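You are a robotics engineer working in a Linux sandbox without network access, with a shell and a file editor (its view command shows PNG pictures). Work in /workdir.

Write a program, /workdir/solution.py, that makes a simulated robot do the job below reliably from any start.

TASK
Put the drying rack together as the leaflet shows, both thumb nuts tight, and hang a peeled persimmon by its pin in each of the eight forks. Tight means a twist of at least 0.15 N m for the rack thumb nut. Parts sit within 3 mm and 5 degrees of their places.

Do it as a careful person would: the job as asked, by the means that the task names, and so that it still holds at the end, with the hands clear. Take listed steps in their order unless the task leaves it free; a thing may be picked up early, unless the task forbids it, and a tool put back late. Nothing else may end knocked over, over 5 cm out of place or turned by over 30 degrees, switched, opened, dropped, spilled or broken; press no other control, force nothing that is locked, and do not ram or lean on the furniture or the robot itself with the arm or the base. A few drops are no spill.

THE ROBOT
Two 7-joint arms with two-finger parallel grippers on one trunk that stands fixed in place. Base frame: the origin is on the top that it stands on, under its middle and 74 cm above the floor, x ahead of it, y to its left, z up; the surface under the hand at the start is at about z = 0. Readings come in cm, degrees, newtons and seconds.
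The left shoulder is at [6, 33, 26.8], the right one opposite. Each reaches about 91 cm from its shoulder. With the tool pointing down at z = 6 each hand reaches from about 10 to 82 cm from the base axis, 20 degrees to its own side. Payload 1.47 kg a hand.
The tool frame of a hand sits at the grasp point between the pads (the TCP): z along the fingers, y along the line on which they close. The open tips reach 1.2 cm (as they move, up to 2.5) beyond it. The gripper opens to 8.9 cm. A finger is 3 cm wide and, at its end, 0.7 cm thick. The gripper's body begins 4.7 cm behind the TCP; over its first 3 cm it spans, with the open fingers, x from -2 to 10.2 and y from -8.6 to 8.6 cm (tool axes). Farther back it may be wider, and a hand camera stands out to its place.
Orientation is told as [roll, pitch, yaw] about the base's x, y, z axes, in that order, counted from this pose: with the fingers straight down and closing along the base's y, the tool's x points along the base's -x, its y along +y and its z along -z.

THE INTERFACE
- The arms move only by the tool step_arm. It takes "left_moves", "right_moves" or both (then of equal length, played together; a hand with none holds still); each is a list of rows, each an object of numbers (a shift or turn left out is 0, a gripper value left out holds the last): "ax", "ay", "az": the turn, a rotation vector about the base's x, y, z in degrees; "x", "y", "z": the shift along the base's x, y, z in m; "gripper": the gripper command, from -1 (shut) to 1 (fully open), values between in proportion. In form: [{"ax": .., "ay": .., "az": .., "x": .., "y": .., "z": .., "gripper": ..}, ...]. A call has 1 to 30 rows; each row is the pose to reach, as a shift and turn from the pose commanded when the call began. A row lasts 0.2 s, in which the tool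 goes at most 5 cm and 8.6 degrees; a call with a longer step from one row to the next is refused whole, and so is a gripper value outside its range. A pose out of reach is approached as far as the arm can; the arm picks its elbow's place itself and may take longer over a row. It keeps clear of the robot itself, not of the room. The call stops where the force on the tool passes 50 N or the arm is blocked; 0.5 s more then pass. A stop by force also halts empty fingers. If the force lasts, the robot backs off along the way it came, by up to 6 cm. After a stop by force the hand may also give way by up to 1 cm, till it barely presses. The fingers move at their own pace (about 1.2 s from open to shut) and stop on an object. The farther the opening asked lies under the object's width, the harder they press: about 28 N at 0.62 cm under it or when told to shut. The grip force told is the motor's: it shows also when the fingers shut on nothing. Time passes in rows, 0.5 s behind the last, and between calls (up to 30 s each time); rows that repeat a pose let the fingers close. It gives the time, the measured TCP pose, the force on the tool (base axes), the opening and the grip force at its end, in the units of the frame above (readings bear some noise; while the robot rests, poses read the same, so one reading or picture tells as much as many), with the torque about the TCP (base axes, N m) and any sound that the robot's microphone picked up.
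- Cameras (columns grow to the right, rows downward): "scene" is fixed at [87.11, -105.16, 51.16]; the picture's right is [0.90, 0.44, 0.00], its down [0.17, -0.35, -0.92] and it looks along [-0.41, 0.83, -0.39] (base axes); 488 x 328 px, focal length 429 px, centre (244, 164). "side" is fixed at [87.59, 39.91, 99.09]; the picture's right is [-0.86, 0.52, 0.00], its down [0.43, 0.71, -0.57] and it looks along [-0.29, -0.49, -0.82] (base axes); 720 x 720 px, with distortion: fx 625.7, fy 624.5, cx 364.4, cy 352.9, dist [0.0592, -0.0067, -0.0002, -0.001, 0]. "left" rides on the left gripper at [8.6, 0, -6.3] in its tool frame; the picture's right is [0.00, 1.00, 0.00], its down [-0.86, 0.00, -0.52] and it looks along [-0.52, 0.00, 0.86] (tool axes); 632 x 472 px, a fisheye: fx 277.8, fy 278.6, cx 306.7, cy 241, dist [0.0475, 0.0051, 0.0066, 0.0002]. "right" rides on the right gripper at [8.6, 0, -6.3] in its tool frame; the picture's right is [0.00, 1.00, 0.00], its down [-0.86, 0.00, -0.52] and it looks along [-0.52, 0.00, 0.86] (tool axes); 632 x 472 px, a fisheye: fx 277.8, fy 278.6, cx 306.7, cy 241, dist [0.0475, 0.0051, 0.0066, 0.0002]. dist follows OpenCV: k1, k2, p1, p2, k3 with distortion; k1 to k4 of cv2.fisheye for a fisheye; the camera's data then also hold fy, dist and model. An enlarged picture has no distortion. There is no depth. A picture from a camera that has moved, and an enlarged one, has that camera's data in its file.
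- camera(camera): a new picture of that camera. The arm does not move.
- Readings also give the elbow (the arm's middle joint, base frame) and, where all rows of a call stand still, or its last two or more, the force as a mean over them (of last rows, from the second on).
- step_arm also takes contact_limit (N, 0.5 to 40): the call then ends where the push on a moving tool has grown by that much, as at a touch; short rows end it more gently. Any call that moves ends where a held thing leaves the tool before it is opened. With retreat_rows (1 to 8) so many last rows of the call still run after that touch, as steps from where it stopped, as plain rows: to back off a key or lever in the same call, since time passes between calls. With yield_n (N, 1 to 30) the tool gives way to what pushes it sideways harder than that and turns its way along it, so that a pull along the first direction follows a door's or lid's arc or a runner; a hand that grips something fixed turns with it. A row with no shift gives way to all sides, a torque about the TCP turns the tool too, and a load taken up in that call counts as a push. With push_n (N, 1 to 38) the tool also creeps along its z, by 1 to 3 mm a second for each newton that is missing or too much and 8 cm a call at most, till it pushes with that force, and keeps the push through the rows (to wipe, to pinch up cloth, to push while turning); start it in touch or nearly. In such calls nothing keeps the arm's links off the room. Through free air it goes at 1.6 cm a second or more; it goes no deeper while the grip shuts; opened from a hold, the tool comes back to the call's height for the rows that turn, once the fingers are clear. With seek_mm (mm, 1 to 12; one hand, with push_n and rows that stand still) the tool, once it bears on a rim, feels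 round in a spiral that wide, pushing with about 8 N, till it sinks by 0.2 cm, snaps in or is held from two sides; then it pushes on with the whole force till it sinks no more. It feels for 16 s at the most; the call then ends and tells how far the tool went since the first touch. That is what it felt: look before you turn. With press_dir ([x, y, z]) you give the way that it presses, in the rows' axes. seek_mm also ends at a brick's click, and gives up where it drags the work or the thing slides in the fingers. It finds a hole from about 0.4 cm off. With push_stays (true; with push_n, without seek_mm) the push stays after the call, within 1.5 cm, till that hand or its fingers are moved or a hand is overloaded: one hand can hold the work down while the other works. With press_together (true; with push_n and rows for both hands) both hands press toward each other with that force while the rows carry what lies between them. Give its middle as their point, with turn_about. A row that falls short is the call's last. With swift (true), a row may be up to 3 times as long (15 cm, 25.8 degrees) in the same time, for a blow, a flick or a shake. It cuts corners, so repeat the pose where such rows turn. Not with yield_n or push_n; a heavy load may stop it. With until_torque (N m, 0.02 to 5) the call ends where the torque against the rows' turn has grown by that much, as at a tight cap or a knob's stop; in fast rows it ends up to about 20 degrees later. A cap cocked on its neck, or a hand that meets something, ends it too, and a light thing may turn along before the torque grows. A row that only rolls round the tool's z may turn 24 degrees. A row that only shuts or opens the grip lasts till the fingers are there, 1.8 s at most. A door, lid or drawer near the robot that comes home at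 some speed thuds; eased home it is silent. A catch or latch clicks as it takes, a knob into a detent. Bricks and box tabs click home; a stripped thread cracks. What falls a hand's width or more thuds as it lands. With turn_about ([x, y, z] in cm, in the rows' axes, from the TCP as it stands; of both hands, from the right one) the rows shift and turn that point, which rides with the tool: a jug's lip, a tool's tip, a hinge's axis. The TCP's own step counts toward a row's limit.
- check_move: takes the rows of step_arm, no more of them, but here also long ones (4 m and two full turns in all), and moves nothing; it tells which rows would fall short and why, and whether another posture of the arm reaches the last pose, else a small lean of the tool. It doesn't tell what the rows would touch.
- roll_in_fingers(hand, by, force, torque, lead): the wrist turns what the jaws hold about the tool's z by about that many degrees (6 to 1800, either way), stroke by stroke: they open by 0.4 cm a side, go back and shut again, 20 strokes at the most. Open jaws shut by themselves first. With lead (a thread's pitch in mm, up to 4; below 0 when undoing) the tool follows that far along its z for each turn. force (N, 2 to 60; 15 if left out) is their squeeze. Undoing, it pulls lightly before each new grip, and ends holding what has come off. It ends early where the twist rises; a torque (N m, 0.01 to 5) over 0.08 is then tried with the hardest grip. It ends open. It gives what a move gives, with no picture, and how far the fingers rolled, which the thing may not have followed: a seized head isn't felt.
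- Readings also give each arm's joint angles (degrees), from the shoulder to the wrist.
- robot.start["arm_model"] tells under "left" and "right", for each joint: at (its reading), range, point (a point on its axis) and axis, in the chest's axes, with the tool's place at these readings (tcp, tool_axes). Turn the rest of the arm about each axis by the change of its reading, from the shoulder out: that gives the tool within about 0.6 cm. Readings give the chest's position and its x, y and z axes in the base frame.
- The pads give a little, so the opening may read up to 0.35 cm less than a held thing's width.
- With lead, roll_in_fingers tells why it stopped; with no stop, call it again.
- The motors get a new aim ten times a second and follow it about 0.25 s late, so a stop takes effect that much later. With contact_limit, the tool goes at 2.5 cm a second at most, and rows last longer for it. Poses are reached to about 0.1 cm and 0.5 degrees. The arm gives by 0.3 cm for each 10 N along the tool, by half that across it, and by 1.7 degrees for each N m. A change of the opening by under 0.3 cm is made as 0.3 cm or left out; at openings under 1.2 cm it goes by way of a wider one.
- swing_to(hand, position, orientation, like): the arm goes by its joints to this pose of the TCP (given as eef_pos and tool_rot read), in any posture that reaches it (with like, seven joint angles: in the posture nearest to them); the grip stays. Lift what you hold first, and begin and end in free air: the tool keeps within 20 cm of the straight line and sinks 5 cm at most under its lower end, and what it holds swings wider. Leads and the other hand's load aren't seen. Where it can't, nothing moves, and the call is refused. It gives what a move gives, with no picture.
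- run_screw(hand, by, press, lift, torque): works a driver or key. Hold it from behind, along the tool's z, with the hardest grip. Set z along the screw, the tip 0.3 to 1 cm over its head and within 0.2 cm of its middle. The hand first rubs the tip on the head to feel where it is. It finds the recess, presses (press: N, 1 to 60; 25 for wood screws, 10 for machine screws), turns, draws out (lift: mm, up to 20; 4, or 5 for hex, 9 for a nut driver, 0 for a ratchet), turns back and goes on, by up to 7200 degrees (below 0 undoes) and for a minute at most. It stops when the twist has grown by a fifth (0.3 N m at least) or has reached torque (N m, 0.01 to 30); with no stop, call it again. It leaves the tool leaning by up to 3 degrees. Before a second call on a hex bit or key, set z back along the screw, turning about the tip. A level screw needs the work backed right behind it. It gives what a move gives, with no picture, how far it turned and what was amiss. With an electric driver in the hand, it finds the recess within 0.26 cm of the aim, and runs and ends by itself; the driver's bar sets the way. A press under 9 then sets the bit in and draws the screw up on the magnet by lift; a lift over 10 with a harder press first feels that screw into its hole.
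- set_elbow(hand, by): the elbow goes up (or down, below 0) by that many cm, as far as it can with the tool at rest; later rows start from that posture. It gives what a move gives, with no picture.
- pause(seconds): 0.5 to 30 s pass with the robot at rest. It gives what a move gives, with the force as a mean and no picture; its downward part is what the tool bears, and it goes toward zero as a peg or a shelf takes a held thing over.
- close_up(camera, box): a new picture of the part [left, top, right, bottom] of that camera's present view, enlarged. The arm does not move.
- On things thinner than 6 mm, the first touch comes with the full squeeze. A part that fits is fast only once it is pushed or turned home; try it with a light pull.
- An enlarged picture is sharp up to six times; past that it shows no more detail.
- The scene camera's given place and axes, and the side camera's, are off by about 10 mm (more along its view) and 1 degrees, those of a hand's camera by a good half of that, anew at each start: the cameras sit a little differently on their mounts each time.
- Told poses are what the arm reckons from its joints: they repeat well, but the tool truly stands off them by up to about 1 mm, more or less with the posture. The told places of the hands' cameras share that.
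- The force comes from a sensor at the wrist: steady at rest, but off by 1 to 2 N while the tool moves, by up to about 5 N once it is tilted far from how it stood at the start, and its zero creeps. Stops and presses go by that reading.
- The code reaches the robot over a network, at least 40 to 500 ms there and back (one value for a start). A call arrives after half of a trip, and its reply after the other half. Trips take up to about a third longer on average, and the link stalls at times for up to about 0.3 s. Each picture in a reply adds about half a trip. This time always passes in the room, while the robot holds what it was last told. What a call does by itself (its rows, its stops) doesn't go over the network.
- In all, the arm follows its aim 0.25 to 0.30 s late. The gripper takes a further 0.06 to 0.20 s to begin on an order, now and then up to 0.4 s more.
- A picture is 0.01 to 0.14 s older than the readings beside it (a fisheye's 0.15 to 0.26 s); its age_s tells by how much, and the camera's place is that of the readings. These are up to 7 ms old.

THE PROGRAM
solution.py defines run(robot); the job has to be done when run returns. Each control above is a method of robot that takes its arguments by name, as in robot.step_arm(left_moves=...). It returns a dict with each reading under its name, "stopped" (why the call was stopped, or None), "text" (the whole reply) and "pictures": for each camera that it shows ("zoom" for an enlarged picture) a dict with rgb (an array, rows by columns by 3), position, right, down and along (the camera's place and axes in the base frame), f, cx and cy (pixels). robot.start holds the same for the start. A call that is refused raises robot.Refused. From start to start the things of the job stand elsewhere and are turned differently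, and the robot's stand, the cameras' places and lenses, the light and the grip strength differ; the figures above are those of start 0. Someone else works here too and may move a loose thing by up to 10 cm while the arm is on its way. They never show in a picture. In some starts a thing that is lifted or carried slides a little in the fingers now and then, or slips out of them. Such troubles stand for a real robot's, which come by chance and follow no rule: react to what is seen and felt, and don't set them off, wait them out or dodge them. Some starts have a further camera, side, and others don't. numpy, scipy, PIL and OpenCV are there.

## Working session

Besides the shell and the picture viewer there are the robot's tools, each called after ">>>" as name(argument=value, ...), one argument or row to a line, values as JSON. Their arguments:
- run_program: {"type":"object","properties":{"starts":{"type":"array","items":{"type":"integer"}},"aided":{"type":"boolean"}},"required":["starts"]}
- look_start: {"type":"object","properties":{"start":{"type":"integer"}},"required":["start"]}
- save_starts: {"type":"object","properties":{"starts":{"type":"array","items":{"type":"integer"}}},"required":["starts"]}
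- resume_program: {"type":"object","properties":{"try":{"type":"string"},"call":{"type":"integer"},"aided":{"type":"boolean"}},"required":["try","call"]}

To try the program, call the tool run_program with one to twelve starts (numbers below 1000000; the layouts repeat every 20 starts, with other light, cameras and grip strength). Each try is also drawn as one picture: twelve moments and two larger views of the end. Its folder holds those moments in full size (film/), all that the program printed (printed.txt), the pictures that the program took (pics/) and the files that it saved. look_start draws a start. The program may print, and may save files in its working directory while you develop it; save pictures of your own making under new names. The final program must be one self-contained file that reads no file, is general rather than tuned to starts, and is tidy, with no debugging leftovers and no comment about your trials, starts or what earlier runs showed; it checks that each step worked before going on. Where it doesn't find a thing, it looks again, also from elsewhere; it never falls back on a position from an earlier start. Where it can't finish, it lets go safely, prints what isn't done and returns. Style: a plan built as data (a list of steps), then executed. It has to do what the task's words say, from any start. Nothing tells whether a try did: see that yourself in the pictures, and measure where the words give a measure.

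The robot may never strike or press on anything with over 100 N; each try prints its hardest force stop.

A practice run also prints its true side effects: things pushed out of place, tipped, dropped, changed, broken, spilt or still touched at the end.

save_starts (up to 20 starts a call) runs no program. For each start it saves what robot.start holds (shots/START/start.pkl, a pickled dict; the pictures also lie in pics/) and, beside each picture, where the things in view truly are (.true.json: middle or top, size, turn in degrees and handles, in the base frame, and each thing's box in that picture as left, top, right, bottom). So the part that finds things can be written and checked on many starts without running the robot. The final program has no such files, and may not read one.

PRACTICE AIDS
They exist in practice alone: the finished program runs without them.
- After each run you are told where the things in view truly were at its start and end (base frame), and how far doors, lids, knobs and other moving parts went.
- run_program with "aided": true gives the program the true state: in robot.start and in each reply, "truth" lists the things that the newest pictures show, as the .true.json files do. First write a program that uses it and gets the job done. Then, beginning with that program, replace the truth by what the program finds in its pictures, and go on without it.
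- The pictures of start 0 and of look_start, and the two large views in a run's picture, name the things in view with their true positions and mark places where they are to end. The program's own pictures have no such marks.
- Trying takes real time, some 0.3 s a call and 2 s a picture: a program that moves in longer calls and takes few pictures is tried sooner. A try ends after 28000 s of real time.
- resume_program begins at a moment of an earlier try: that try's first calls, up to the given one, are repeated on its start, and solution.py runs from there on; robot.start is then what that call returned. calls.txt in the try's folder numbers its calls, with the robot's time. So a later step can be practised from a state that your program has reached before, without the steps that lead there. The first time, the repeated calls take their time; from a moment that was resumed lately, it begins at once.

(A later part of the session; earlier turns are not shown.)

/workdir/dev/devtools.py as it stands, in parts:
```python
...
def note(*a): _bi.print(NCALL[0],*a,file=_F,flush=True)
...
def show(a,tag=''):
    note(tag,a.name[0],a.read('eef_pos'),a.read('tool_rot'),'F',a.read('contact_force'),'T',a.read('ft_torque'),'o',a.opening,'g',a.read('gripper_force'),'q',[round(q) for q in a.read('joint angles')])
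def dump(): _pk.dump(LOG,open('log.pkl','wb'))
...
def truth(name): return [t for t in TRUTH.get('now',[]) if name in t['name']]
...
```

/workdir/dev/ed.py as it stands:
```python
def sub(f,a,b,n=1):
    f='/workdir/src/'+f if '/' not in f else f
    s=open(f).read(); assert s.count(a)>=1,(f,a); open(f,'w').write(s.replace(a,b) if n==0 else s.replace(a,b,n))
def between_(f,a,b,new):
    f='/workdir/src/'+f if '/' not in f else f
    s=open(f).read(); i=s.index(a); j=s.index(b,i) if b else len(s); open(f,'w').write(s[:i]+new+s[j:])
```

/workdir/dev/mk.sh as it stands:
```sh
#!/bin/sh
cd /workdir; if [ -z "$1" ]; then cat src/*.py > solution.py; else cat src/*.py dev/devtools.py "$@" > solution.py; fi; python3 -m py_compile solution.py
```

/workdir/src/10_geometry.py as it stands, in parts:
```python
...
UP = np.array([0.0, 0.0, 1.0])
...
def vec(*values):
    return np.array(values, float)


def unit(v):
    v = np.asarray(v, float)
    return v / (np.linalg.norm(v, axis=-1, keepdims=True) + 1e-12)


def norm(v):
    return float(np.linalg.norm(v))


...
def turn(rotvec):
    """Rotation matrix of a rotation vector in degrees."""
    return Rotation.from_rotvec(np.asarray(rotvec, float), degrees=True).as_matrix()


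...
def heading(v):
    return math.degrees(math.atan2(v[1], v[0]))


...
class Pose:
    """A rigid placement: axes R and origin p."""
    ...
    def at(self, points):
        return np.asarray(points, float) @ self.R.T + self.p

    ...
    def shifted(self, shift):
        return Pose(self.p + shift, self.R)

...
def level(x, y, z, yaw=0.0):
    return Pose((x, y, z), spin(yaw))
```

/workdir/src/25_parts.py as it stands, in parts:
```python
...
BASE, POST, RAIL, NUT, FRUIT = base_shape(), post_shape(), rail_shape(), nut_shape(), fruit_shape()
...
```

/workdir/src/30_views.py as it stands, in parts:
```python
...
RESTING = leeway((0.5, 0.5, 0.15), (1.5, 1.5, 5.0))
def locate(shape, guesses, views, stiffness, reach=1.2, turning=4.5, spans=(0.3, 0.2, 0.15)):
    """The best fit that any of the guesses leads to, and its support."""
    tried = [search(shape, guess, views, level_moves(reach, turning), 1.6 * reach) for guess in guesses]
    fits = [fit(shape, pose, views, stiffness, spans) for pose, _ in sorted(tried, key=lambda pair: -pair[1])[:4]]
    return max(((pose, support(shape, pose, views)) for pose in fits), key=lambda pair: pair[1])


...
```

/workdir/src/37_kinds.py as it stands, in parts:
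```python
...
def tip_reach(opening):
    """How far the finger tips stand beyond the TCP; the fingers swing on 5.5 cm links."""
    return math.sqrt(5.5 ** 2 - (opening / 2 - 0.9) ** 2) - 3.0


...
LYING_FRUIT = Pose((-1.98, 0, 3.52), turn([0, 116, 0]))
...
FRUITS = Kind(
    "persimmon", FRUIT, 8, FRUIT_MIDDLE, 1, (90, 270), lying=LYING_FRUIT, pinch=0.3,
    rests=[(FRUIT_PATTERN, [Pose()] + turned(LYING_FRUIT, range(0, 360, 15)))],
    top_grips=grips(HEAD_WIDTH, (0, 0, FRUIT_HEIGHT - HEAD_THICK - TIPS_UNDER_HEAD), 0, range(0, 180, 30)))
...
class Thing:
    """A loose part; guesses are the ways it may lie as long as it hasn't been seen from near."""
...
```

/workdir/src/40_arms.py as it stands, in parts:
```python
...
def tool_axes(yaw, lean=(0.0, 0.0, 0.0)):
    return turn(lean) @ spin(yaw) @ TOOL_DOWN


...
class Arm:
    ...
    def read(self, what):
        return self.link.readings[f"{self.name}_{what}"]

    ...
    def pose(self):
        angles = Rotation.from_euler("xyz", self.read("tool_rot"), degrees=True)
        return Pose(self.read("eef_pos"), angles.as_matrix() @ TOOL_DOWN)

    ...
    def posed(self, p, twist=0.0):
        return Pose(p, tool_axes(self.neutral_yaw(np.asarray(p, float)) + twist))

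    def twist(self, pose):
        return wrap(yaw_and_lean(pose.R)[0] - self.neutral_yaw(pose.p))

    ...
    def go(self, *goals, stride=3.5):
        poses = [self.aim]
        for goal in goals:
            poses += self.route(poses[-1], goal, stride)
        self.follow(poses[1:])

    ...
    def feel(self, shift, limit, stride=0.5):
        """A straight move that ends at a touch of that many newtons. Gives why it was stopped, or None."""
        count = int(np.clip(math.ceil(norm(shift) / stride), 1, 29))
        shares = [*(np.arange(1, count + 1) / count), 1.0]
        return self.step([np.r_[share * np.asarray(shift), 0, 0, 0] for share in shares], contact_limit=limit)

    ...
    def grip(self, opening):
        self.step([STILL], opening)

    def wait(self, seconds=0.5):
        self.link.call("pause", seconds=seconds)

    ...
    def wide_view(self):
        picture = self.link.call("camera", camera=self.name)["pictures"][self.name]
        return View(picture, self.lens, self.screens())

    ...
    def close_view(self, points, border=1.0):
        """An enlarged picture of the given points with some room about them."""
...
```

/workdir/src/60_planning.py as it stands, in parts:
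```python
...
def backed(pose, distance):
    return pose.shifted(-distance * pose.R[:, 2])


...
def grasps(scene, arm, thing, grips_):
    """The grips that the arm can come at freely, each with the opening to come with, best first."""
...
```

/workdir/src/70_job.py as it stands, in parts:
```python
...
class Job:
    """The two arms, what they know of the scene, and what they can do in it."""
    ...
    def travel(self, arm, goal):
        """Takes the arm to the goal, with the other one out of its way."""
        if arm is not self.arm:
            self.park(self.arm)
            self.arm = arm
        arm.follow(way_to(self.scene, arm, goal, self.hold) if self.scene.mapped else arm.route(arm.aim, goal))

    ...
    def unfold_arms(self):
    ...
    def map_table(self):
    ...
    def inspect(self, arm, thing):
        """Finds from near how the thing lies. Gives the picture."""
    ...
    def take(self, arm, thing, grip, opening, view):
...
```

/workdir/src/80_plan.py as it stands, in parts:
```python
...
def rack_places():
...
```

```bash
cd /workdir; cat > dev/e14.py <<'E'
def fr(job):
    job.arm.wide_view(); t=min(truth('peeled'),key=lambda t:norm(np.subtract(t['centre'],job.arm.pose.p))); return t['centre'],t['yaw'],t['tilt']
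def run(robot):
  try:
    places=rack_places(); job=Job(robot,places); job.unfold_arms(); job.map_table(); arm=job.arms[0]; sc=job.scene
    for k,(spot,mode) in enumerate((((48,-58,0),'head'),((36,-56,0),'head2'),((58,-58,0),'body'))):
        th=min([t for t in sc.loose if t.kind is FRUITS and t.pose.tilt<5],key=lambda t:t.pose.p[1])
        view=job.inspect(arm,th); g,o=grasps(sc,arm,th,FRUITS.top_grips)[0]; job.take(arm,th,g,o,view)
        tool=arm.posed(vec(*spot)+11*UP); tool=Pose(tool.p,turn([0,-50,0])@tool_axes(180))
        job.travel(arm,Pose(tool.p,tool_axes(180))); arm.go(tool); note('tilted',fr(job)); job.hold=None; arm.grip(4); arm.wait(2); arm.go(arm.posed(arm.aim.p+8*UP)); c,yaw,tilt=fr(job); note('lying',c,yaw,tilt)
        if tilt<60: continue
        gs=[level(c[0],c[1],0,y)@LYING_FRUIT for y in range(0,360,15)]
        th=Thing(FRUITS,gs[0],gs); sc.loose.append(th)
        arm.grip(8.9); view=arm.close_view(vec(*c)+FRUIT.points-2*UP,3); th.pose,s=locate(FRUIT,gs,[view],RESTING); 
        view=job.inspect(arm,th)
        head=th.pose.at([0,0,6.35]); d=unit(th.pose.R[:,2]*[1,1,0]); note('head',head,'dir',d)
        yaw=min((heading(d),heading(d)+180),key=lambda y:abs(arm.twist(Pose(head,tool_axes(y)))))
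        if mode!='body':
            tips=vec(*(head+0.7*d)[:2],0.2); tool=Pose(tips+tip_reach(1.6)*UP,tool_axes(yaw))
            job.travel(arm,tool.shifted(6*UP)); arm.grip(3.6); arm.close_view(th.cloud)
            note('feel',arm.feel(-6*UP,3.0,0.4)); show(arm,'down'); arm.grip(1.3); show(arm,'shut')
            for i in range(8):
                arm.go(arm.aim.shifted(1.0*UP-(0.5*d if mode=='head2' else 0)),stride=0.5); note('lift',i,fr(job),arm.opening,arm.squeeze)
            arm.wait(3); note('rest',fr(job),arm.opening,arm.squeeze); arm.close_view(arm.aim.p+FRUIT.points-7*UP)
            arm.feel(-8*UP,2.0); arm.grip(4); arm.go(arm.aim.shifted(8*UP)); note('end',fr(job))
        else:
            mid=th.middle; tool=Pose(vec(*mid[:2],mid[2]-0.9)+tip_reach(5.1)*UP,tool_axes(yaw))
            job.travel(arm,tool.shifted(6*UP)); arm.grip(7.5); note('feel',arm.feel(-6*UP,3.0,0.4))
            for w in (5.4,5.2,5.1,5.0,4.9,4.8,4.7):
                arm.grip(6.0); arm.grip(w); arm.wait(); show(arm,f'ask {w}')
                if arm.squeeze>6: break
            arm.go(arm.aim.shifted(6*UP),stride=1.0); note('lifted',fr(job),arm.opening,arm.squeeze)
            ax=np.cross(d,UP); arm.go(Pose(arm.aim.p,turn(ax*45)@arm.aim.R)); note('turned',fr(job),arm.opening,arm.squeeze)
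            arm.feel(-7*UP,2.0); arm.grip(7.5); arm.go(backed(arm.aim,8)); note('end',fr(job))
  except Exception: note(_tb.format_exc())
  dump()
E
dev/mk.sh dev/trace.py dev/e14.py
```

```text
(no output)
```

>>> run_program(
  starts=[1],
  aided=true,
)

```text
start 1: the program ran to its end; ended at 186 s after 86 calls; force stops 0; side effects: none; picture: runs/021_start1/film.png
truly, at the start (base frame, cm): drying rack base middle [48.2, -6.8, 2.4], turned 90.0 degrees; rack post middle [43.0, -40.5, 7.1], turned 85.0 degrees; rack post middle [43.7, -31.6, 7.1], turned 85.0 degrees; fork rail middle [52.5, 27.0, 2.3], turned -180.0 degrees; peeled persimmon middle [63.6, -46.0, 3.8], turned 85.0 degrees; peeled persimmon middle [64.3, -37.8, 3.8], turned 122.0 degrees; peeled persimmon middle [67.4, -29.3, 3.8], turned -146.0 degrees; peeled persimmon middle [54.6, -45.2, 3.8], turned -164.0 degrees; peeled persimmon middle [55.3, -37.1, 3.8], turned -127.0 degrees; peeled persimmon middle [56.0, -28.9, 3.8], turned -90.0 degrees; peeled persimmon middle [63.0, 15.0, 3.8], turned -48.0 degrees; peeled persimmon middle [54.5, 15.0, 3.8], turned -11.0 degrees; rack thumb nut middle [48.5, 15.0, 1.5], turned 86.0 degrees; rack thumb nut middle [38.4, 14.0, 1.5], turned 63.0 degrees; fork rail tray middle [52.5, 22.0, 0.8], turned 90.0 degrees; persimmon tray middle [54.3, -37.0, 1.3], turned 85.0 degrees
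truly, at the end (base frame, cm): drying rack base middle [48.2, -6.8, 2.4], turned 90.0 degrees; rack post middle [43.0, -40.5, 7.1], turned 85.0 degrees; rack post middle [43.7, -31.6, 7.1], turned 85.0 degrees; fork rail middle [52.5, 27.0, 2.3], turned -180.0 degrees; peeled persimmon middle [51.4, -57.9, 3.3], turned 79.0 degrees; peeled persimmon middle [62.1, -42.8, 3.8], turned 122.0 degrees; peeled persimmon middle [67.4, -29.3, 3.8], turned -146.0 degrees; peeled persimmon middle [40.0, -56.1, 3.3], turned -165.0 degrees; peeled persimmon middle [55.3, -37.1, 3.8], turned -127.0 degrees; peeled persimmon middle [56.0, -28.9, 3.8], turned -90.0 degrees; peeled persimmon middle [63.0, 15.0, 3.8], turned -48.0 degrees; peeled persimmon middle [54.5, 15.0, 3.8], turned -11.0 degrees; rack thumb nut middle [48.5, 15.0, 1.5], turned 86.0 degrees; rack thumb nut middle [38.4, 14.0, 1.5], turned 63.0 degrees; persimmon tray middle [54.3, -37.0, 1.3], turned 85.0 degrees; patchwork cloth middle [32.0, 48.3, 2.4], its own corners [[31.7, 49.5, 0.6], [35.0, 59.9, 0.6], [29.1, 44.7, 3.1], [35.2, 43.0, 1.4]], 15% lying open
```

```bash
cd /workdir; grep -v -E "calib|loose|MOVED|settled|took" runs/021_start1/log.txt | cut -c1-170
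```

```text
49 locate fruit [ 63.67 -45.87   0.59] y0.4 t0.2 sup 0.71 moved [ 0.05  0.1  -0.09]
59 tilted ([51.3, -58.0, 7.1], 84.0, 35)
63 lying [51.4, -57.9, 3.3] 79.0 0
66 locate fruit [ 54.7  -45.14   0.62] y0.5 t0.3 sup 0.71 moved [ 0.03  0.04 -0.05]
76 tilted ([39.6, -56.0, 7.4], -161.0, 41)
80 lying [40.0, -56.1, 3.3] -165.0 0
83 locate fruit [ 64.37 -37.68   0.6 ] y-3.9 t0.2 sup 0.70 moved [ 0.05  0.13 -0.04]
86 TROUBLE the persimmon has moved
86 Traceback (most recent call last):
  File "solution.py", line 1961, in run
    view=job.inspect(arm,th); g,o=grasps(sc,arm,th,FRUITS.top_grips)[0]; job.take(arm,th,g,o,view)
                                                                         ~~~~~~~~^^^^^^^^^^^^^^^^^
  File "solution.py", line 1901, in g
    r=f(*a,**k); after(r,*a,**k); return r
  File "solution.py", line 1485, in take
    raise Trouble(f"the {kind.name} has moved")
<run_path>.Trouble: the persimmon has moved
```

```bash
cd /workdir; python3 - <<'E'
exec(open('/workdir/dev/ed.py').read())
f='/workdir/dev/e14.py'
sub(f,"((48,-58,0),'head'),((36,-56,0),'head2'),((58,-58,0),'body')","((52,-60,0),'head'),((52,-58,0),'body')")
sub(f,"vec(*spot)+11*UP","vec(*spot)+14*UP"); sub(f,"turn([0,-50,0])","turn([0,-80,0])")
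sub(f,"arm.grip(4); arm.wait(2)","arm.grip(4); arm.wait(2); arm.go(backed(arm.aim,4))")
sub(f,"arm.feel(-8*UP,2.0); arm.grip(4);","job.travel(arm,arm.posed((38,-60,10)));arm.feel(-4*UP,2.0); arm.grip(4);")
E
dev/mk.sh dev/trace.py dev/e14.py
```

```text
(no output)
```

>>> run_program(
  starts=[1],
  aided=true,
)

```text
start 1: the program ran to its end; ended at 212 s after 110 calls; force stops 0; side effects: none; picture: runs/022_start1/film.png
truly, at the start (base frame, cm): drying rack base middle [48.2, -6.8, 2.4], turned 90.0 degrees; rack post middle [43.0, -40.5, 7.1], turned 85.0 degrees; rack post middle [43.7, -31.6, 7.1], turned 85.0 degrees; fork rail middle [52.5, 27.0, 2.3], turned -180.0 degrees; peeled persimmon middle [63.6, -46.0, 3.8], turned 85.0 degrees; peeled persimmon middle [64.3, -37.8, 3.8], turned 122.0 degrees; peeled persimmon middle [67.4, -29.3, 3.8], turned -146.0 degrees; peeled persimmon middle [54.6, -45.2, 3.8], turned -164.0 degrees; peeled persimmon middle [55.3, -37.1, 3.8], turned -127.0 degrees; peeled persimmon middle [56.0, -28.9, 3.8], turned -90.0 degrees; peeled persimmon middle [63.0, 15.0, 3.8], turned -48.0 degrees; peeled persimmon middle [54.5, 15.0, 3.8], turned -11.0 degrees; rack thumb nut middle [48.5, 15.0, 1.5], turned 86.0 degrees; rack thumb nut middle [38.4, 14.0, 1.5], turned 63.0 degrees; fork rail tray middle [52.5, 22.0, 0.8], turned 90.0 degrees; persimmon tray middle [54.3, -37.0, 1.3], turned 85.0 degrees
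truly, at the end (base frame, cm): drying rack base middle [48.2, -6.8, 2.4], turned 90.0 degrees; rack post middle [43.0, -40.5, 7.1], turned 85.0 degrees; rack post middle [43.7, -31.6, 7.1], turned 85.0 degrees; fork rail middle [52.5, 27.0, 2.3], turned -180.0 degrees; peeled persimmon middle [33.7, -56.5, 3.3], turned 35.0 degrees; peeled persimmon middle [64.3, -37.8, 3.8], turned 122.0 degrees; peeled persimmon middle [67.4, -29.3, 3.8], turned -146.0 degrees; peeled persimmon middle [51.6, -55.4, 3.3], turned -166.0 degrees; peeled persimmon middle [55.3, -37.1, 3.8], turned -127.0 degrees; peeled persimmon middle [56.0, -28.9, 3.8], turned -90.0 degrees; peeled persimmon middle [63.0, 15.0, 3.8], turned -48.0 degrees; peeled persimmon middle [54.5, 15.0, 3.8], turned -11.0 degrees; rack thumb nut middle [48.5, 15.0, 1.5], turned 86.0 degrees; rack thumb nut middle [38.4, 14.0, 1.5], turned 63.0 degrees; persimmon tray middle [54.3, -37.0, 1.3], turned 85.0 degrees; patchwork cloth middle [32.0, 48.3, 2.4], its own corners [[31.7, 49.5, 0.6], [35.0, 59.9, 0.6], [29.1, 44.7, 3.1], [35.2, 43.0, 1.4]], 15% lying open
```

```bash
cd /workdir; grep -v -E "calib|loose|MOVED|settled|took" runs/022_start1/log.txt | cut -c1-170
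```

```text
49 locate fruit [ 63.63 -45.9    0.53] y-2.1 t0.2 sup 0.71 moved [-0.02  0.03 -0.03]
59 tilted ([55.5, -59.9, 10.8], 82.0, 29)
64 lying [61.4, -60.1, 2.1] 96.0 116
66 locate fruit [ 58.54 -60.29   3.49] y-170.9 t116.4 sup 0.32 moved [-0.88 -0.19 -0.03]
69 locate fruit [ 58.5  -59.97   3.6 ] y-179.6 t116.4 sup 0.53 moved [-0.05  0.31  0.11]
69 head [ 64.19 -60.03   0.78] dir [ 1.   -0.01 -0.  ]
73 feel None
73 down r [64.92, -60.07, 2.7] [-0.1, 0.0, 179.6] F [-0.3, -0.1, 0.0] T [0.02, -0.04, 0.01] o 3.59 g 0.1 q [-39, 51, 21, 79, -20, 54, -14]
74 shut r [64.91, -60.05, 2.69] [-0.1, 0.0, 179.6] F [0.1, -0.1, 0.0] T [0.03, 0.01, 0.01] o 1.44 g 6.8 q [-39, 51, 21, 79, -20, 54, -14]
76 lift 0 ([61.1, -60.1, 2.4], 93.0, 102) 1.44 6.1
78 lift 1 ([61.0, -60.1, 2.6], 89.0, 87) 1.44 6.4
80 lift 2 ([61.1, -60.1, 2.9], 85.0, 75) 1.44 6.2
82 lift 3 ([61.4, -60.1, 3.2], 82.0, 60) 1.44 6.0
84 lift 4 ([61.6, -60.1, 3.8], 80.0, 52) 1.44 6.3
86 lift 5 ([61.6, -60.1, 4.8], 80.0, 52) 1.44 6.6
88 lift 6 ([61.6, -60.1, 5.7], 80.0, 51) 1.44 6.7
90 lift 7 ([61.6, -60.1, 6.8], 80.0, 51) 1.44 6.4
92 rest ([61.6, -60.1, 6.8], 80.0, 51) 1.44 6.7
96    [step_arm] stopped in row 7 (right hand): the force on the tool (touch)
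99 end ([33.7, -56.5, 3.3], 35.0, 0)
102 locate fruit [ 54.67 -45.13   0.61] y-2.7 t0.3 sup 0.71 moved [-0.02  0.02  0.03]
110    [step_arm] stopped in row 12 (right hand): the held thing left the tool; the commanded pose is now the measured one
110 SLIP [[43.02, 46.04, 34.97], [51.98, -57.99, 13.96]]
110 TROUBLE the right hand was stopped: stopped in row 12 (right hand): the held thing left the tool; the commanded pose is now the measured one
110 Traceback (most recent call last):
  File "solution.py", line 1963, in run
    job.travel(arm,Pose(tool.p,tool_axes(180))); arm.go(tool); note('tilted',fr(job)); job.hold=None; arm.grip(4); arm.wait(2); arm.go(backed(arm.aim,4)); arm.go(arm.pose
    ~~~~~~~~~~^^^^^^^^^^^^^^^^^^^^^^^^^^^^^^^^^
  File "solution.py", line 1383, in travel
    arm.follow(way_to(self.scene, arm, goal, self.hold) if self.scene.mapped else arm.route(arm.aim, goal))
    ~~~~~~~~~~^^^^^^^^^^^^^^^^^^^^^^^^^^^^^^^^^^^^^^^^^^^^^^^^^^^^^^^^^^^^^^^^^^^^^^^^^^^^^^^^^^^^^^^^^^^^^
  File "solution.py", line 993, in follow
    raise Trouble(f"the {self.name} hand was stopped: {stopped}")
<run_path>.Trouble: the right hand was stopped: stopped in row 12 (right hand): the held thing left the tool; the commanded pose is now the measured one
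```

```bash
cd /workdir; grep -E "took|settled" runs/022_start1/log.txt | cut -c1-170; grep -h -A3 "took pers" runs/020_*/log.txt | grep -E "took|SLIP" | awk '/took/{if(g)print g,"ok"; g=$(NF-10)" "$(NF-8); next} /SLIP/{print g,"SLIP"; g=""}' | sort -k2 -n | awk '{b=int($2); n[b]++; if($3=="SLIP")s[b]++} END{for(b in n)print "force",b,n[b],s[b]+0}' | sort -k2 -n; for s in 0 1 2 3 4 5 6 7 9 12 14; do echo -n "$s: "; grep -h "took pers" runs/020_start$s/log.txt | head -9| awk '{printf "%s/%s ", $(NF-10),$(NF-8)}'; echo; done
```

```text
52 settled persimmon [ 63.63 -45.9    0.51] y-0.7 t0.0 sup [0.7, 0.74]
56 took persimmon open 3.6 r [63.61, -45.86, 10.87] [-0.1, 0.1, 179.5] F [-0.2, 0.0, -0.9] T [0.0, -0.03, 0.01] o 1.52 g 6.6 q [-13, 30, 0, 96, 0, 54, -12]
105 settled persimmon [ 54.65 -45.12   0.52] y-1.2 t0.0 sup [0.7, 0.72]
109 took persimmon open 3.6 r [54.7, -45.1, 10.88] [0.0, 0.4, 178.9] F [-0.1, 0.0, -0.9] T [0.0, -0.01, 0.01] o 1.48 g 6.4 q [-37, 16, 24, 120, -9, 46, -7]
force 3 7 0
force 4 27 3
force 5 21 3
force 6 45 0
force 7 25 0
force 8 20 0
force 9 1 0
0: 1.48/7.7 1.44/6.0 1.48/6.5 1.52/7.1 1.48/5.9 1.48/6.1 
1: 1.52/6.3 1.48/7.5 1.52/7.7 1.48/5.8 1.52/6.3 1.48/6.2 1.52/6.0 1.48/5.5 
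2: 1.52/4.4 1.52/4.2 1.52/4.2 1.52/4.8 1.48/5.5 1.52/4.8 1.52/5.0 1.52/4.1 1.52/6.2 
3: 1.53/4.8 1.53/5.1 1.47/4.5 1.53/4.9 1.53/4.6 1.53/4.8 1.53/6.3 1.47/5.3 1.53/4.9 
4: 1.44/6.3 1.48/6.5 1.48/8.2 1.48/5.8 1.48/6.8 1.48/6.6 1.53/7.0 1.53/6.9 
5: 1.47/3.9 1.47/4.1 1.47/3.9 1.47/3.5 1.47/3.7 1.52/6.2 1.47/4.1 1.47/4.6 
6: 1.53/4.8 1.47/5.3 1.53/4.8 1.47/6.6 1.53/4.5 1.53/4.7 1.53/5.6 1.53/5.8 1.53/5.7 
7: 1.48/4.0 1.51/3.8 1.48/3.3 1.48/5.8 1.51/4.8 1.51/3.9 1.48/4.0 1.51/5.6 
9: 1.48/7.9 1.48/7.7 1.48/6.2 1.48/8.4 1.52/6.6 1.48/8.1 1.52/6.6 1.48/7.9 1.48/6.9 
12: 1.43/6.0 1.48/7.0 1.48/6.6 1.48/7.0 1.51/7.7 1.48/7.9 1.48/8.3 1.48/8.2 
14: 1.52/4.4 1.47/5.3 1.47/4.0 1.47/4.6 1.52/5.6 1.52/7.1 1.52/4.5 1.47/4.3 
```

```bash
cd /workdir; cat > dev/e15.py <<'E'
def run(robot):
  try:
    places=rack_places(); job=Job(robot,places); job.unfold_arms(); job.map_table(); arm=job.arms[0]; sc=job.scene
    fs=sorted([t for t in sc.loose if t.kind is FRUITS],key=lambda t:t.pose.p[1])[:4]
    for th,ws in zip(fs,((5.3,5.1,5.0,4.9,4.8),(5.0,4.8,4.7),(4.9,4.6),(4.9,4.5))):
        job.inspect(arm,th); mid=th.middle
        tool=Pose(vec(*mid[:2],mid[2]-0.7)+tip_reach(5.1)*UP,tool_axes(225))
        job.travel(arm,tool.shifted(7*UP)); arm.grip(6.6); note('feel',arm.feel(-7*UP,3.0,0.4),mid)
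        for w in ws:
            arm.grip(6.0); arm.grip(w); a=arm.squeeze; arm.wait(); note('ask',w,arm.opening,a,arm.squeeze)
        arm.grip(6.6); arm.go(arm.aim.shifted(8*UP))
  except Exception: note(_tb.format_exc())
  dump()
E
dev/mk.sh dev/trace.py dev/e15.py; grep -l "change \[ 0.01 -0.04 -0.77" runs/0*/log.txt | xargs grep -B6 -A8 "change \[ 0.01 -0.04 -0.77" | cut -c1-160
```

```text
150 MOVED fork rail [49.9 -7.7 13.3] yaw -98.0 tilt 0 4.3
150 locate rail [49.85 -7.71 12.52] y81.9 t0.1 sup 0.64 moved [ 0.   -0.05  0.01]
150 CONFIRMED the posts [-0.05 -0.01  0.01] t0.2 time 348.8
158 locate nut [42.06 10.98  0.55] y38.7 t0.6 sup 0.65 moved [-0.12  0.07 -0.03]
161 settled thumb nut [42.08 10.97  0.5 ] y38.7 t0.0 sup [0.65, 0.69]
165 took thumb nut open 4.6 r [42.08, 10.91, 6.21] [0.0, -0.2, -96.2] F [0.0, 0.2, -0.2] T [-0.03, 0.0, -0.01] o 2.6 g 27.6 q [32, 33, 21, 103, -16, 47, -23]
167 in hand thumb nut change [ 0.01 -0.04 -0.77 -0.05  0.6  -0.01] o 2.6 g 28.1
168 locate rail [49.83 -7.67 12.54] y81.8 t0.1 sup 0.65 moved [-0.02  0.04  0.02]
170    [step_arm] stopped in row 12 (right hand): the force on the tool (touch)
170 touch -0.00 z 15.23 in base [-8.45 -0.4 ] F [0.3 0.  0.4]
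172    [step_arm] stopped in row 12 (right hand): the force on the tool (touch)
172 touch -0.49 z 14.74 in base [-7.98 -0.05] F [0.5 0.3 0.6]
172 leave r [48.83, -15.63, 17.62] [-0.4, -0.9, -142.5] F [0.5, 0.3, 0.6] T [0.06, -0.05, 0.0] o 2.6 g 27.4 q [11, 3, 11, 122, 0, 56, -15]
172    held at [ 0.02 -0.05  0.62]
177 MOVED rack thumb nut [ 48.6 -15.6  15.6] yaw -75.0 tilt 0 2.8
```

>>> run_program(
  starts=[4],
  aided=true,
)

```text
start 4: the program ran to its end; ended at 229 s after 114 calls; force stops 0; side effects: none; picture: runs/023_start4/film.png
truly, at the start (base frame, cm): drying rack base middle [52.8, -4.4, 2.4], turned -15.0 degrees; rack post middle [43.4, -42.9, 7.1], turned 89.0 degrees; rack post middle [43.5, -33.9, 7.1], turned 89.0 degrees; fork rail middle [52.5, 27.0, 2.3], turned -180.0 degrees; peeled persimmon middle [64.3, -46.9, 3.8], turned 89.0 degrees; peeled persimmon middle [64.5, -38.7, 3.8], turned 126.0 degrees; peeled persimmon middle [67.4, -21.4, 3.3], turned -104.0 degrees; peeled persimmon middle [55.3, -46.8, 3.8], turned -160.0 degrees; peeled persimmon middle [55.5, -38.6, 3.8], turned -123.0 degrees; peeled persimmon middle [55.6, -30.4, 3.8], turned -86.0 degrees; peeled persimmon middle [63.0, 15.0, 3.8], turned -48.0 degrees; peeled persimmon middle [54.9, 13.3, 3.8], turned 90.0 degrees; rack thumb nut middle [48.4, 11.7, 1.5], turned 43.0 degrees; rack thumb nut middle [43.0, 11.9, 1.5], turned -178.0 degrees; fork rail tray middle [52.5, 22.0, 0.8], turned 90.0 degrees; drying rack leaflet middle [23.9, -2.9, 13.3], turned 90.0 degrees
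truly, at the end (base frame, cm): drying rack base middle [52.8, -4.4, 2.4], turned -15.0 degrees; rack post middle [43.4, -42.9, 7.1], turned 89.0 degrees; rack post middle [43.5, -33.9, 7.1], turned 89.0 degrees; fork rail middle [52.5, 27.0, 2.3], turned -180.0 degrees; peeled persimmon middle [64.3, -46.9, 3.8], turned 89.0 degrees; peeled persimmon middle [64.5, -38.7, 3.8], turned 126.0 degrees; peeled persimmon middle [67.4, -21.4, 3.3], turned -104.0 degrees; peeled persimmon middle [55.4, -46.8, 3.8], turned -160.0 degrees; peeled persimmon middle [55.5, -38.6, 3.8], turned -122.0 degrees; peeled persimmon middle [55.6, -30.4, 3.8], turned -86.0 degrees; peeled persimmon middle [63.0, 15.0, 3.8], turned -48.0 degrees; peeled persimmon middle [54.9, 13.3, 3.8], turned 90.0 degrees; rack thumb nut middle [48.4, 11.7, 1.5], turned 43.0 degrees; rack thumb nut middle [43.0, 11.9, 1.5], turned -178.0 degrees; persimmon tray middle [54.5, -38.6, 1.3], turned 89.0 degrees; patchwork cloth middle [32.0, 48.3, 2.4], its own corners [[31.7, 49.5, 0.6], [35.0, 59.9, 0.6], [29.1, 44.7, 3.1], [35.2, 43.0, 1.4]], 15% lying open
```

```bash
cd /workdir; grep -v -E "calib|loose|MOVED|settled|took|locate" runs/023_start4/log.txt | cut -c1-170
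```

```text
52 feel None [ 64.3  -46.84   2.75]
55 ask 5.3 5.28 0.1 0.0
58 ask 5.1 5.12 0.6 1.1
61 ask 5.0 5.04 19.0 0.8
63    [step_arm] stopped in row 1 (right hand): the held thing left the tool; the commanded pose is now the measured one
63 SLIP [[42.95, 45.97, 34.9], [64.29, -46.81, 4.29]]
64 ask 4.9 4.96 1.5 1.2
67 ask 4.8 4.89 2.8 2.7
75 feel None [ 55.34 -46.69   2.77]
78 ask 5.0 5.04 2.3 1.8
81 ask 4.8 4.61 9.8 20.5
84 ask 4.7 4.8 4.1 3.9
92 feel None [ 64.45 -38.63   2.78]
95 ask 4.9 5.04 2.5 3.5
98 ask 4.6 4.89 9.0 9.5
106 feel None [ 55.45 -38.51   2.76]
109 ask 4.9 5.0 2.7 2.4
112 ask 4.5 4.84 10.1 10.1
```

```bash
cd /workdir; ls; wc -l src/*.py; cat src/00_head.py src/10_geometry.py src/20_shapes.py src/25_parts.py
```

```text
__pycache__
dev
pics
runs
shots
solution.py
src
start0
   17 src/00_head.py
   95 src/10_geometry.py
  119 src/20_shapes.py
   95 src/25_parts.py
  271 src/30_views.py
  126 src/35_overhead.py
   99 src/37_kinds.py
  245 src/40_arms.py
  124 src/50_scene.py
  166 src/60_planning.py
  454 src/70_job.py
   61 src/80_plan.py
 1872 total
"""Builds the persimmon drying rack and hangs eight persimmons in it.

Lengths are in cm and angles in degrees, in the robot's base frame unless said otherwise.
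"""

import copy
import functools
import itertools
import math
from dataclasses import dataclass, field

import cv2
import numpy as np
from scipy.optimize import linear_sum_assignment
from scipy.spatial import ConvexHull, cKDTree
from scipy.spatial.transform import Rotation

# ------------------------------------------------------------------ geometry

UP = np.array([0.0, 0.0, 1.0])
TOOL_DOWN = np.diag([-1.0, 1.0, -1.0])


def vec(*values):
    return np.array(values, float)


def unit(v):
    v = np.asarray(v, float)
    return v / (np.linalg.norm(v, axis=-1, keepdims=True) + 1e-12)


def norm(v):
    return float(np.linalg.norm(v))


def wrap(angle, period=360.0):
    return (angle + period / 2) % period - period / 2


def turn(rotvec):
    """Rotation matrix of a rotation vector in degrees."""
    return Rotation.from_rotvec(np.asarray(rotvec, float), degrees=True).as_matrix()


def rotvec_of(matrix):
    return Rotation.from_matrix(matrix).as_rotvec(degrees=True)


def spin(angle):
    return turn([0.0, 0.0, angle])


def heading(v):
    return math.degrees(math.atan2(v[1], v[0]))


def bearing(angle):
    return vec(math.cos(math.radians(angle)), math.sin(math.radians(angle)), 0.0)


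def between(a, b):
    """Rotation vector of the shortest turn that takes direction a to direction b."""
    axis = np.cross(a, b)
    angle = math.degrees(math.atan2(norm(axis), float(np.dot(a, b))))
    if norm(axis) < 1e-9:
        axis = np.cross(a, [0.6, 0.8, 0.0])
    return unit(axis) * angle


class Pose:
    """A rigid placement: axes R and origin p."""

    def __init__(self, p=(0.0, 0.0, 0.0), R=None):
        self.p = np.array(p, float)
        self.R = np.eye(3) if R is None else np.array(R, float)

    def __matmul__(self, other):
        return Pose(self.at(other.p), self.R @ other.R)

    def inverse(self):
        return Pose(-self.R.T @ self.p, self.R.T)

    def at(self, points):
        return np.asarray(points, float) @ self.R.T + self.p

    def local(self, points):
        return (np.asarray(points, float) - self.p) @ self.R

    def shifted(self, shift):
        return Pose(self.p + shift, self.R)

    def nudged(self, twist):
        """Shifted by twist[:3] and turned about its own origin by twist[3:]."""
        return Pose(self.p + twist[:3], turn(twist[3:]) @ self.R)

    def offset_from(self, other):
        return np.concatenate([self.p - other.p, rotvec_of(self.R @ other.R.T)])

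    @property
    def yaw(self):
        return heading(self.R[:, 0])

    @property
    def tilt(self):
        return math.degrees(math.acos(float(np.clip(self.R[2, 2], -1.0, 1.0))))


def level(x, y, z, yaw=0.0):
    return Pose((x, y, z), spin(yaw))


# -------------------------------------------------------------------- shapes

def ring(radius, corners, phase=0.0):
    angles = np.radians(phase + np.arange(corners) * 360.0 / corners)
    return radius * np.stack([np.cos(angles), np.sin(angles)], 1)


def oblong(x0, x1, y0, y1):
    return np.array([[x0, y0], [x1, y0], [x1, y1], [x0, y1]], float)


def square(half):
    return oblong(-half, half, -half, half)


class Shape:
    """A thing as convex blocks, as edge samples to match in pictures, and as a cloud to keep clear of."""

    def __init__(self, spacing, grain=0.6):
        self.spacing, self.grain = spacing, grain
        self.blocks = []
        self.hulls = []
        self.rows = []

    def edge(self, a, b, face, other, crease=True, weight=1.0):
        """An edge between two faces; one that is no crease shows only as an outline."""
        a, b = np.asarray(a, float), np.asarray(b, float)
        count = max(1, round(norm(b - a) / self.spacing))
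        for share in (np.arange(count) + 0.5) / count:
            self.rows.append([*(a + share * (b - a)), *unit(b - a), *face, *other, crease, weight])

    def line(self, polygon, z, weight=1.0, face=UP, closed=True):
        """An outline that lies flat in a level face."""
        corners = [vec(x, y, z) for x, y in polygon]
        for a, b in zip(corners, corners[1:] + corners[:1] if closed else corners[1:]):
            self.edge(a, b, face, face, True, weight)

    def block(self, corners):
        hull = ConvexHull(corners)
        self.blocks.append(np.unique(hull.equations.round(6), axis=0))
        self.hulls.append(hull)

    def prism(self, polygon, z0, z1, top=1.0, bottom=1.0, sides=1.0, creases=True):
        """An upright convex prism; top, bottom and sides weigh its edges."""
        low = np.array([[x, y, z0] for x, y in polygon])
        high = low + (z1 - z0) * UP
        self.block(np.vstack([low, high]))
        normals = unit(np.cross(np.roll(low, -1, 0) - low, UP))
        for i, normal in enumerate(normals):
            j = (i + 1) % len(low)
            if top:
                self.edge(high[i], high[j], UP, normal, creases, top)
            if bottom:
                self.edge(low[i], low[j], -UP, normal, creases, bottom)
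            if sides:
                self.edge(low[j], high[j], normal, normals[j], False, sides)

    def lathe(self, profile, corners, weight=1.0):
        """A convex body of revolution from (radius, height) pairs, seen by its outline."""
        rings = np.array([[[x, y, z] for x, y in ring(r, corners)] for r, z in profile])
        self.block(rings.reshape(-1, 3))
        ahead = np.roll(rings, -1, 1)
        sides = unit(np.cross(ahead[:-1] - rings[:-1], rings[1:] - rings[:-1]))
        faces = [np.tile(-UP, (corners, 1)), *sides, np.tile(UP, (corners, 1))]
        for k, i in itertools.product(range(len(profile)), range(corners)):
            self.edge(rings[k, i], ahead[k, i], faces[k][i], faces[k + 1][i], False, weight)
            if k + 1 < len(profile):
                self.edge(rings[k, i], rings[k + 1, i], sides[k, i - 1], sides[k, i], False, weight)

    def done(self):
        table = np.array(self.rows, float).reshape(-1, 14)
        self.points, self.tangents = table[:, 0:3], table[:, 3:6]
        self.face, self.other = table[:, 6:9], table[:, 9:12]
        self.crease, self.weight = table[:, 12] > 0, table[:, 13]
        return self

    def skins(self):
        """For each block, points spread over its surface."""
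        skins = []
        for hull in self.hulls:
            points = [hull.points]
            for triangle in hull.points[hull.simplices]:
                count = math.ceil(1.4 * np.linalg.norm(triangle - np.roll(triangle, 1, 0), axis=1).max() / self.grain)
                shares = np.array([(i, j, count - i - j) for i in range(count + 1) for j in range(count + 1 - i)])
                points.append(shares @ triangle / count)
            points = np.vstack(points)
            skins.append(points[np.unique(np.round(points / self.grain), axis=0, return_index=True)[1]])
        return skins

    def cloud(self):
        return np.vstack(self.skins)

    def boxes(self):
        return np.array([np.stack([hull.min_bound, hull.max_bound], 1).ravel() for hull in self.hulls])

    def hides(self, eye, points, margin):
        """Which sight lines from the eye to the points pass through a block grown by margin."""
        hidden = np.zeros(len(points), bool)
        for planes in self.blocks:
            start = planes[:, :3] @ eye + planes[:, 3] - margin
            rate = (points - eye) @ planes[:, :3].T
            share = -start / np.where(np.abs(rate) < 1e-9, 1e-9, rate)
            enter = np.where(rate < 0, share, 0.0).max(1)
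            leave = np.where(rate >= 0, share, 1.0).min(1)
            hidden |= np.maximum(enter, 0.0) < np.minimum(leave, 1.0)
        return hidden

    def visible(self, eye):
        sight = unit(eye - self.points)
        first, second = (self.face * sight).sum(1), (self.other * sight).sum(1)
        shown = np.where(self.crease, np.maximum(first, second) > 0, first * second < 0)
        shown &= np.abs((self.tangents * sight).sum(1)) < 0.97
        index = np.flatnonzero(shown)
        return index[~self.hides(eye, self.points[index], -0.02)]


# --------------------------------------------------------------------- parts

TRAY_FLOOR, TRAY_RIM = 0.5, 1.5
BASE_TOP, SOCKET_TOP, POST_PITCH = 2.0, 4.8, 8.0
POST_WOOD, POST_LENGTH, POST_WIDTH = 10.5, 13.2, 2.0
RAIL_THICK, RAIL_WIDTH, RAIL_SEAT = 1.6, 2.4, BASE_TOP + POST_WOOD
FORK_PLACES, FORK_TOP, FORK_LIP, FORK_SEAT, FORK_TIP = (-12.0, -4.0, 4.0, 12.0), 0.5, 0.75, 4.55, 6.1
NUT_HEIGHT, NUT_BOSS, NUT_FLATS, NUT_PITCH = 1.9, 0.6, 2.6, 0.1
FRUIT_HEIGHT, FRUIT_SHOULDER, FRUIT_MIDDLE, FRUIT_RADIUS = 6.5, 4.5, 2.2, 2.65
HEAD_WIDTH, HEAD_THICK = 1.6, 0.3


def base_shape():
    shape = Shape(0.5, 0.8)
    shape.prism(oblong(-14, 14, -7.5, 7.5), 0, BASE_TOP, top=0, bottom=0, sides=0)
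    for side in (-1, 1):
        shape.line(oblong(-13, 13, side * 2.41, side * 6.79), BASE_TOP + 0.04)
        shape.prism(square(1.74) + [side * POST_PITCH, 0], BASE_TOP, SOCKET_TOP, bottom=0)
        shape.line(square(1.055) + [side * POST_PITCH, 0], SOCKET_TOP - 0.01, 2.0)
    return shape.done()


def post_shape():
    shape = Shape(0.25)
    shape.prism(square(0.97), 0.03, POST_WOOD)
    shape.prism(ring(0.295, 12), POST_WOOD, POST_LENGTH, bottom=0, creases=False)
    return shape.done()


def rail_shape():
    shape = Shape(0.35)
    shape.prism(oblong(-13.48, 13.48, -1.19, 1.19), 0, RAIL_THICK, bottom=0.5)
    for side in (-1, 1):
        shape.line(ring(0.395, 12) + [side * POST_PITCH, 0], RAIL_THICK, 2.0)
        for place in FORK_PLACES:
            shape.prism(oblong(-0.94, 0.94, 1.2, 4.09) * side + [place, 0], 0.03, FORK_TOP, top=0, bottom=0, sides=0)
            shape.line(np.array([[-0.35, 4.09], [0.35, 4.09]]) * side + [place, 0], FORK_TOP, closed=False)
            for hand in (-1, 1):
                prong = np.array([[0.35, 1.2], [0.94, 1.2], [0.94, 6.07], [0.7, 6.07], [0.35, 5.4]]) * [hand, 1]
                shape.prism(prong[::hand] * side + [place, 0], 0.03, FORK_TOP, sides=0, creases=False)
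    return shape.done()


def nut_shape():
    shape = Shape(0.15)
    shape.prism(ring(1.405, 8, 22.5), NUT_BOSS, NUT_HEIGHT)
    shape.prism(ring(0.8, 16), 0, NUT_BOSS, top=0, bottom=0.5, sides=0.5, creases=False)
    shape.line(ring(0.335, 12), NUT_HEIGHT)
    shape.line(ring(0.335, 12), 0.0, face=-UP)
    return shape.done()


def fruit_shape():
    shape = Shape(0.3)
    shape.lathe([(1.4, 0), (2.05, 0.32), (2.58, 1.4), (2.54, 3.13), (2.08, 3.96), (1.18, 4.34)], 20, 0.4)
    shape.prism(ring(0.2, 10), FRUIT_SHOULDER, FRUIT_HEIGHT - HEAD_THICK, top=0, bottom=0)
    shape.prism(ring(0.785, 24), FRUIT_HEIGHT - HEAD_THICK + 0.03, FRUIT_HEIGHT - 0.02, 2.0, 2.0, 2.0, creases=False)
    return shape.done()


def tray_shape():
    shape = Shape(0.7, 0.6)
    shape.prism(oblong(-15.3, 15.3, -12.3, 12.3), 0, TRAY_FLOOR, top=0, bottom=0, sides=0)
    for side in (-1, 1):
        shape.prism(oblong(-15.3, 15.3, 12.3, 12.8) * side, 0, TRAY_RIM, sides=0, creases=False)
        shape.prism(oblong(15.3, 15.8, -12.3, 12.3) * side, 0, TRAY_RIM, sides=0, creases=False)
    return shape.done()


def holder_shape():
    """The sleeve that a post stands in on its tray."""
    shape = Shape(1.0)
    shape.prism(square(1.75), 0, 2.0)
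    return shape.done()


def leaflet_front(z):
    """The leaflet leans back from its lower edge."""
    return -10.15 + z / math.tan(math.radians(60.0))


def leaflet_shape():
    shape = Shape(1.0, 1.0)
    sheet = [vec(x, leaflet_front(z), z) for x, z in ((-21, 0.6), (21, 0.6), (21, 26.5), (-21, 26.5))]
    shape.block(sheet + [vec(x, y, 0.0) for x in (-21, 21) for y in (-9.6, 9.65)])
    face = unit(np.cross(sheet[1] - sheet[0], sheet[2] - sheet[1]))
    for a, b in zip(sheet[-1:] + sheet[:2], sheet[:3]):
        shape.edge(a, b, face, face)
    return shape.done()


BASE, POST, RAIL, NUT, FRUIT = base_shape(), post_shape(), rail_shape(), nut_shape(), fruit_shape()
TRAY, HOLDER, LEAFLET = tray_shape(), holder_shape(), leaflet_shape()
```

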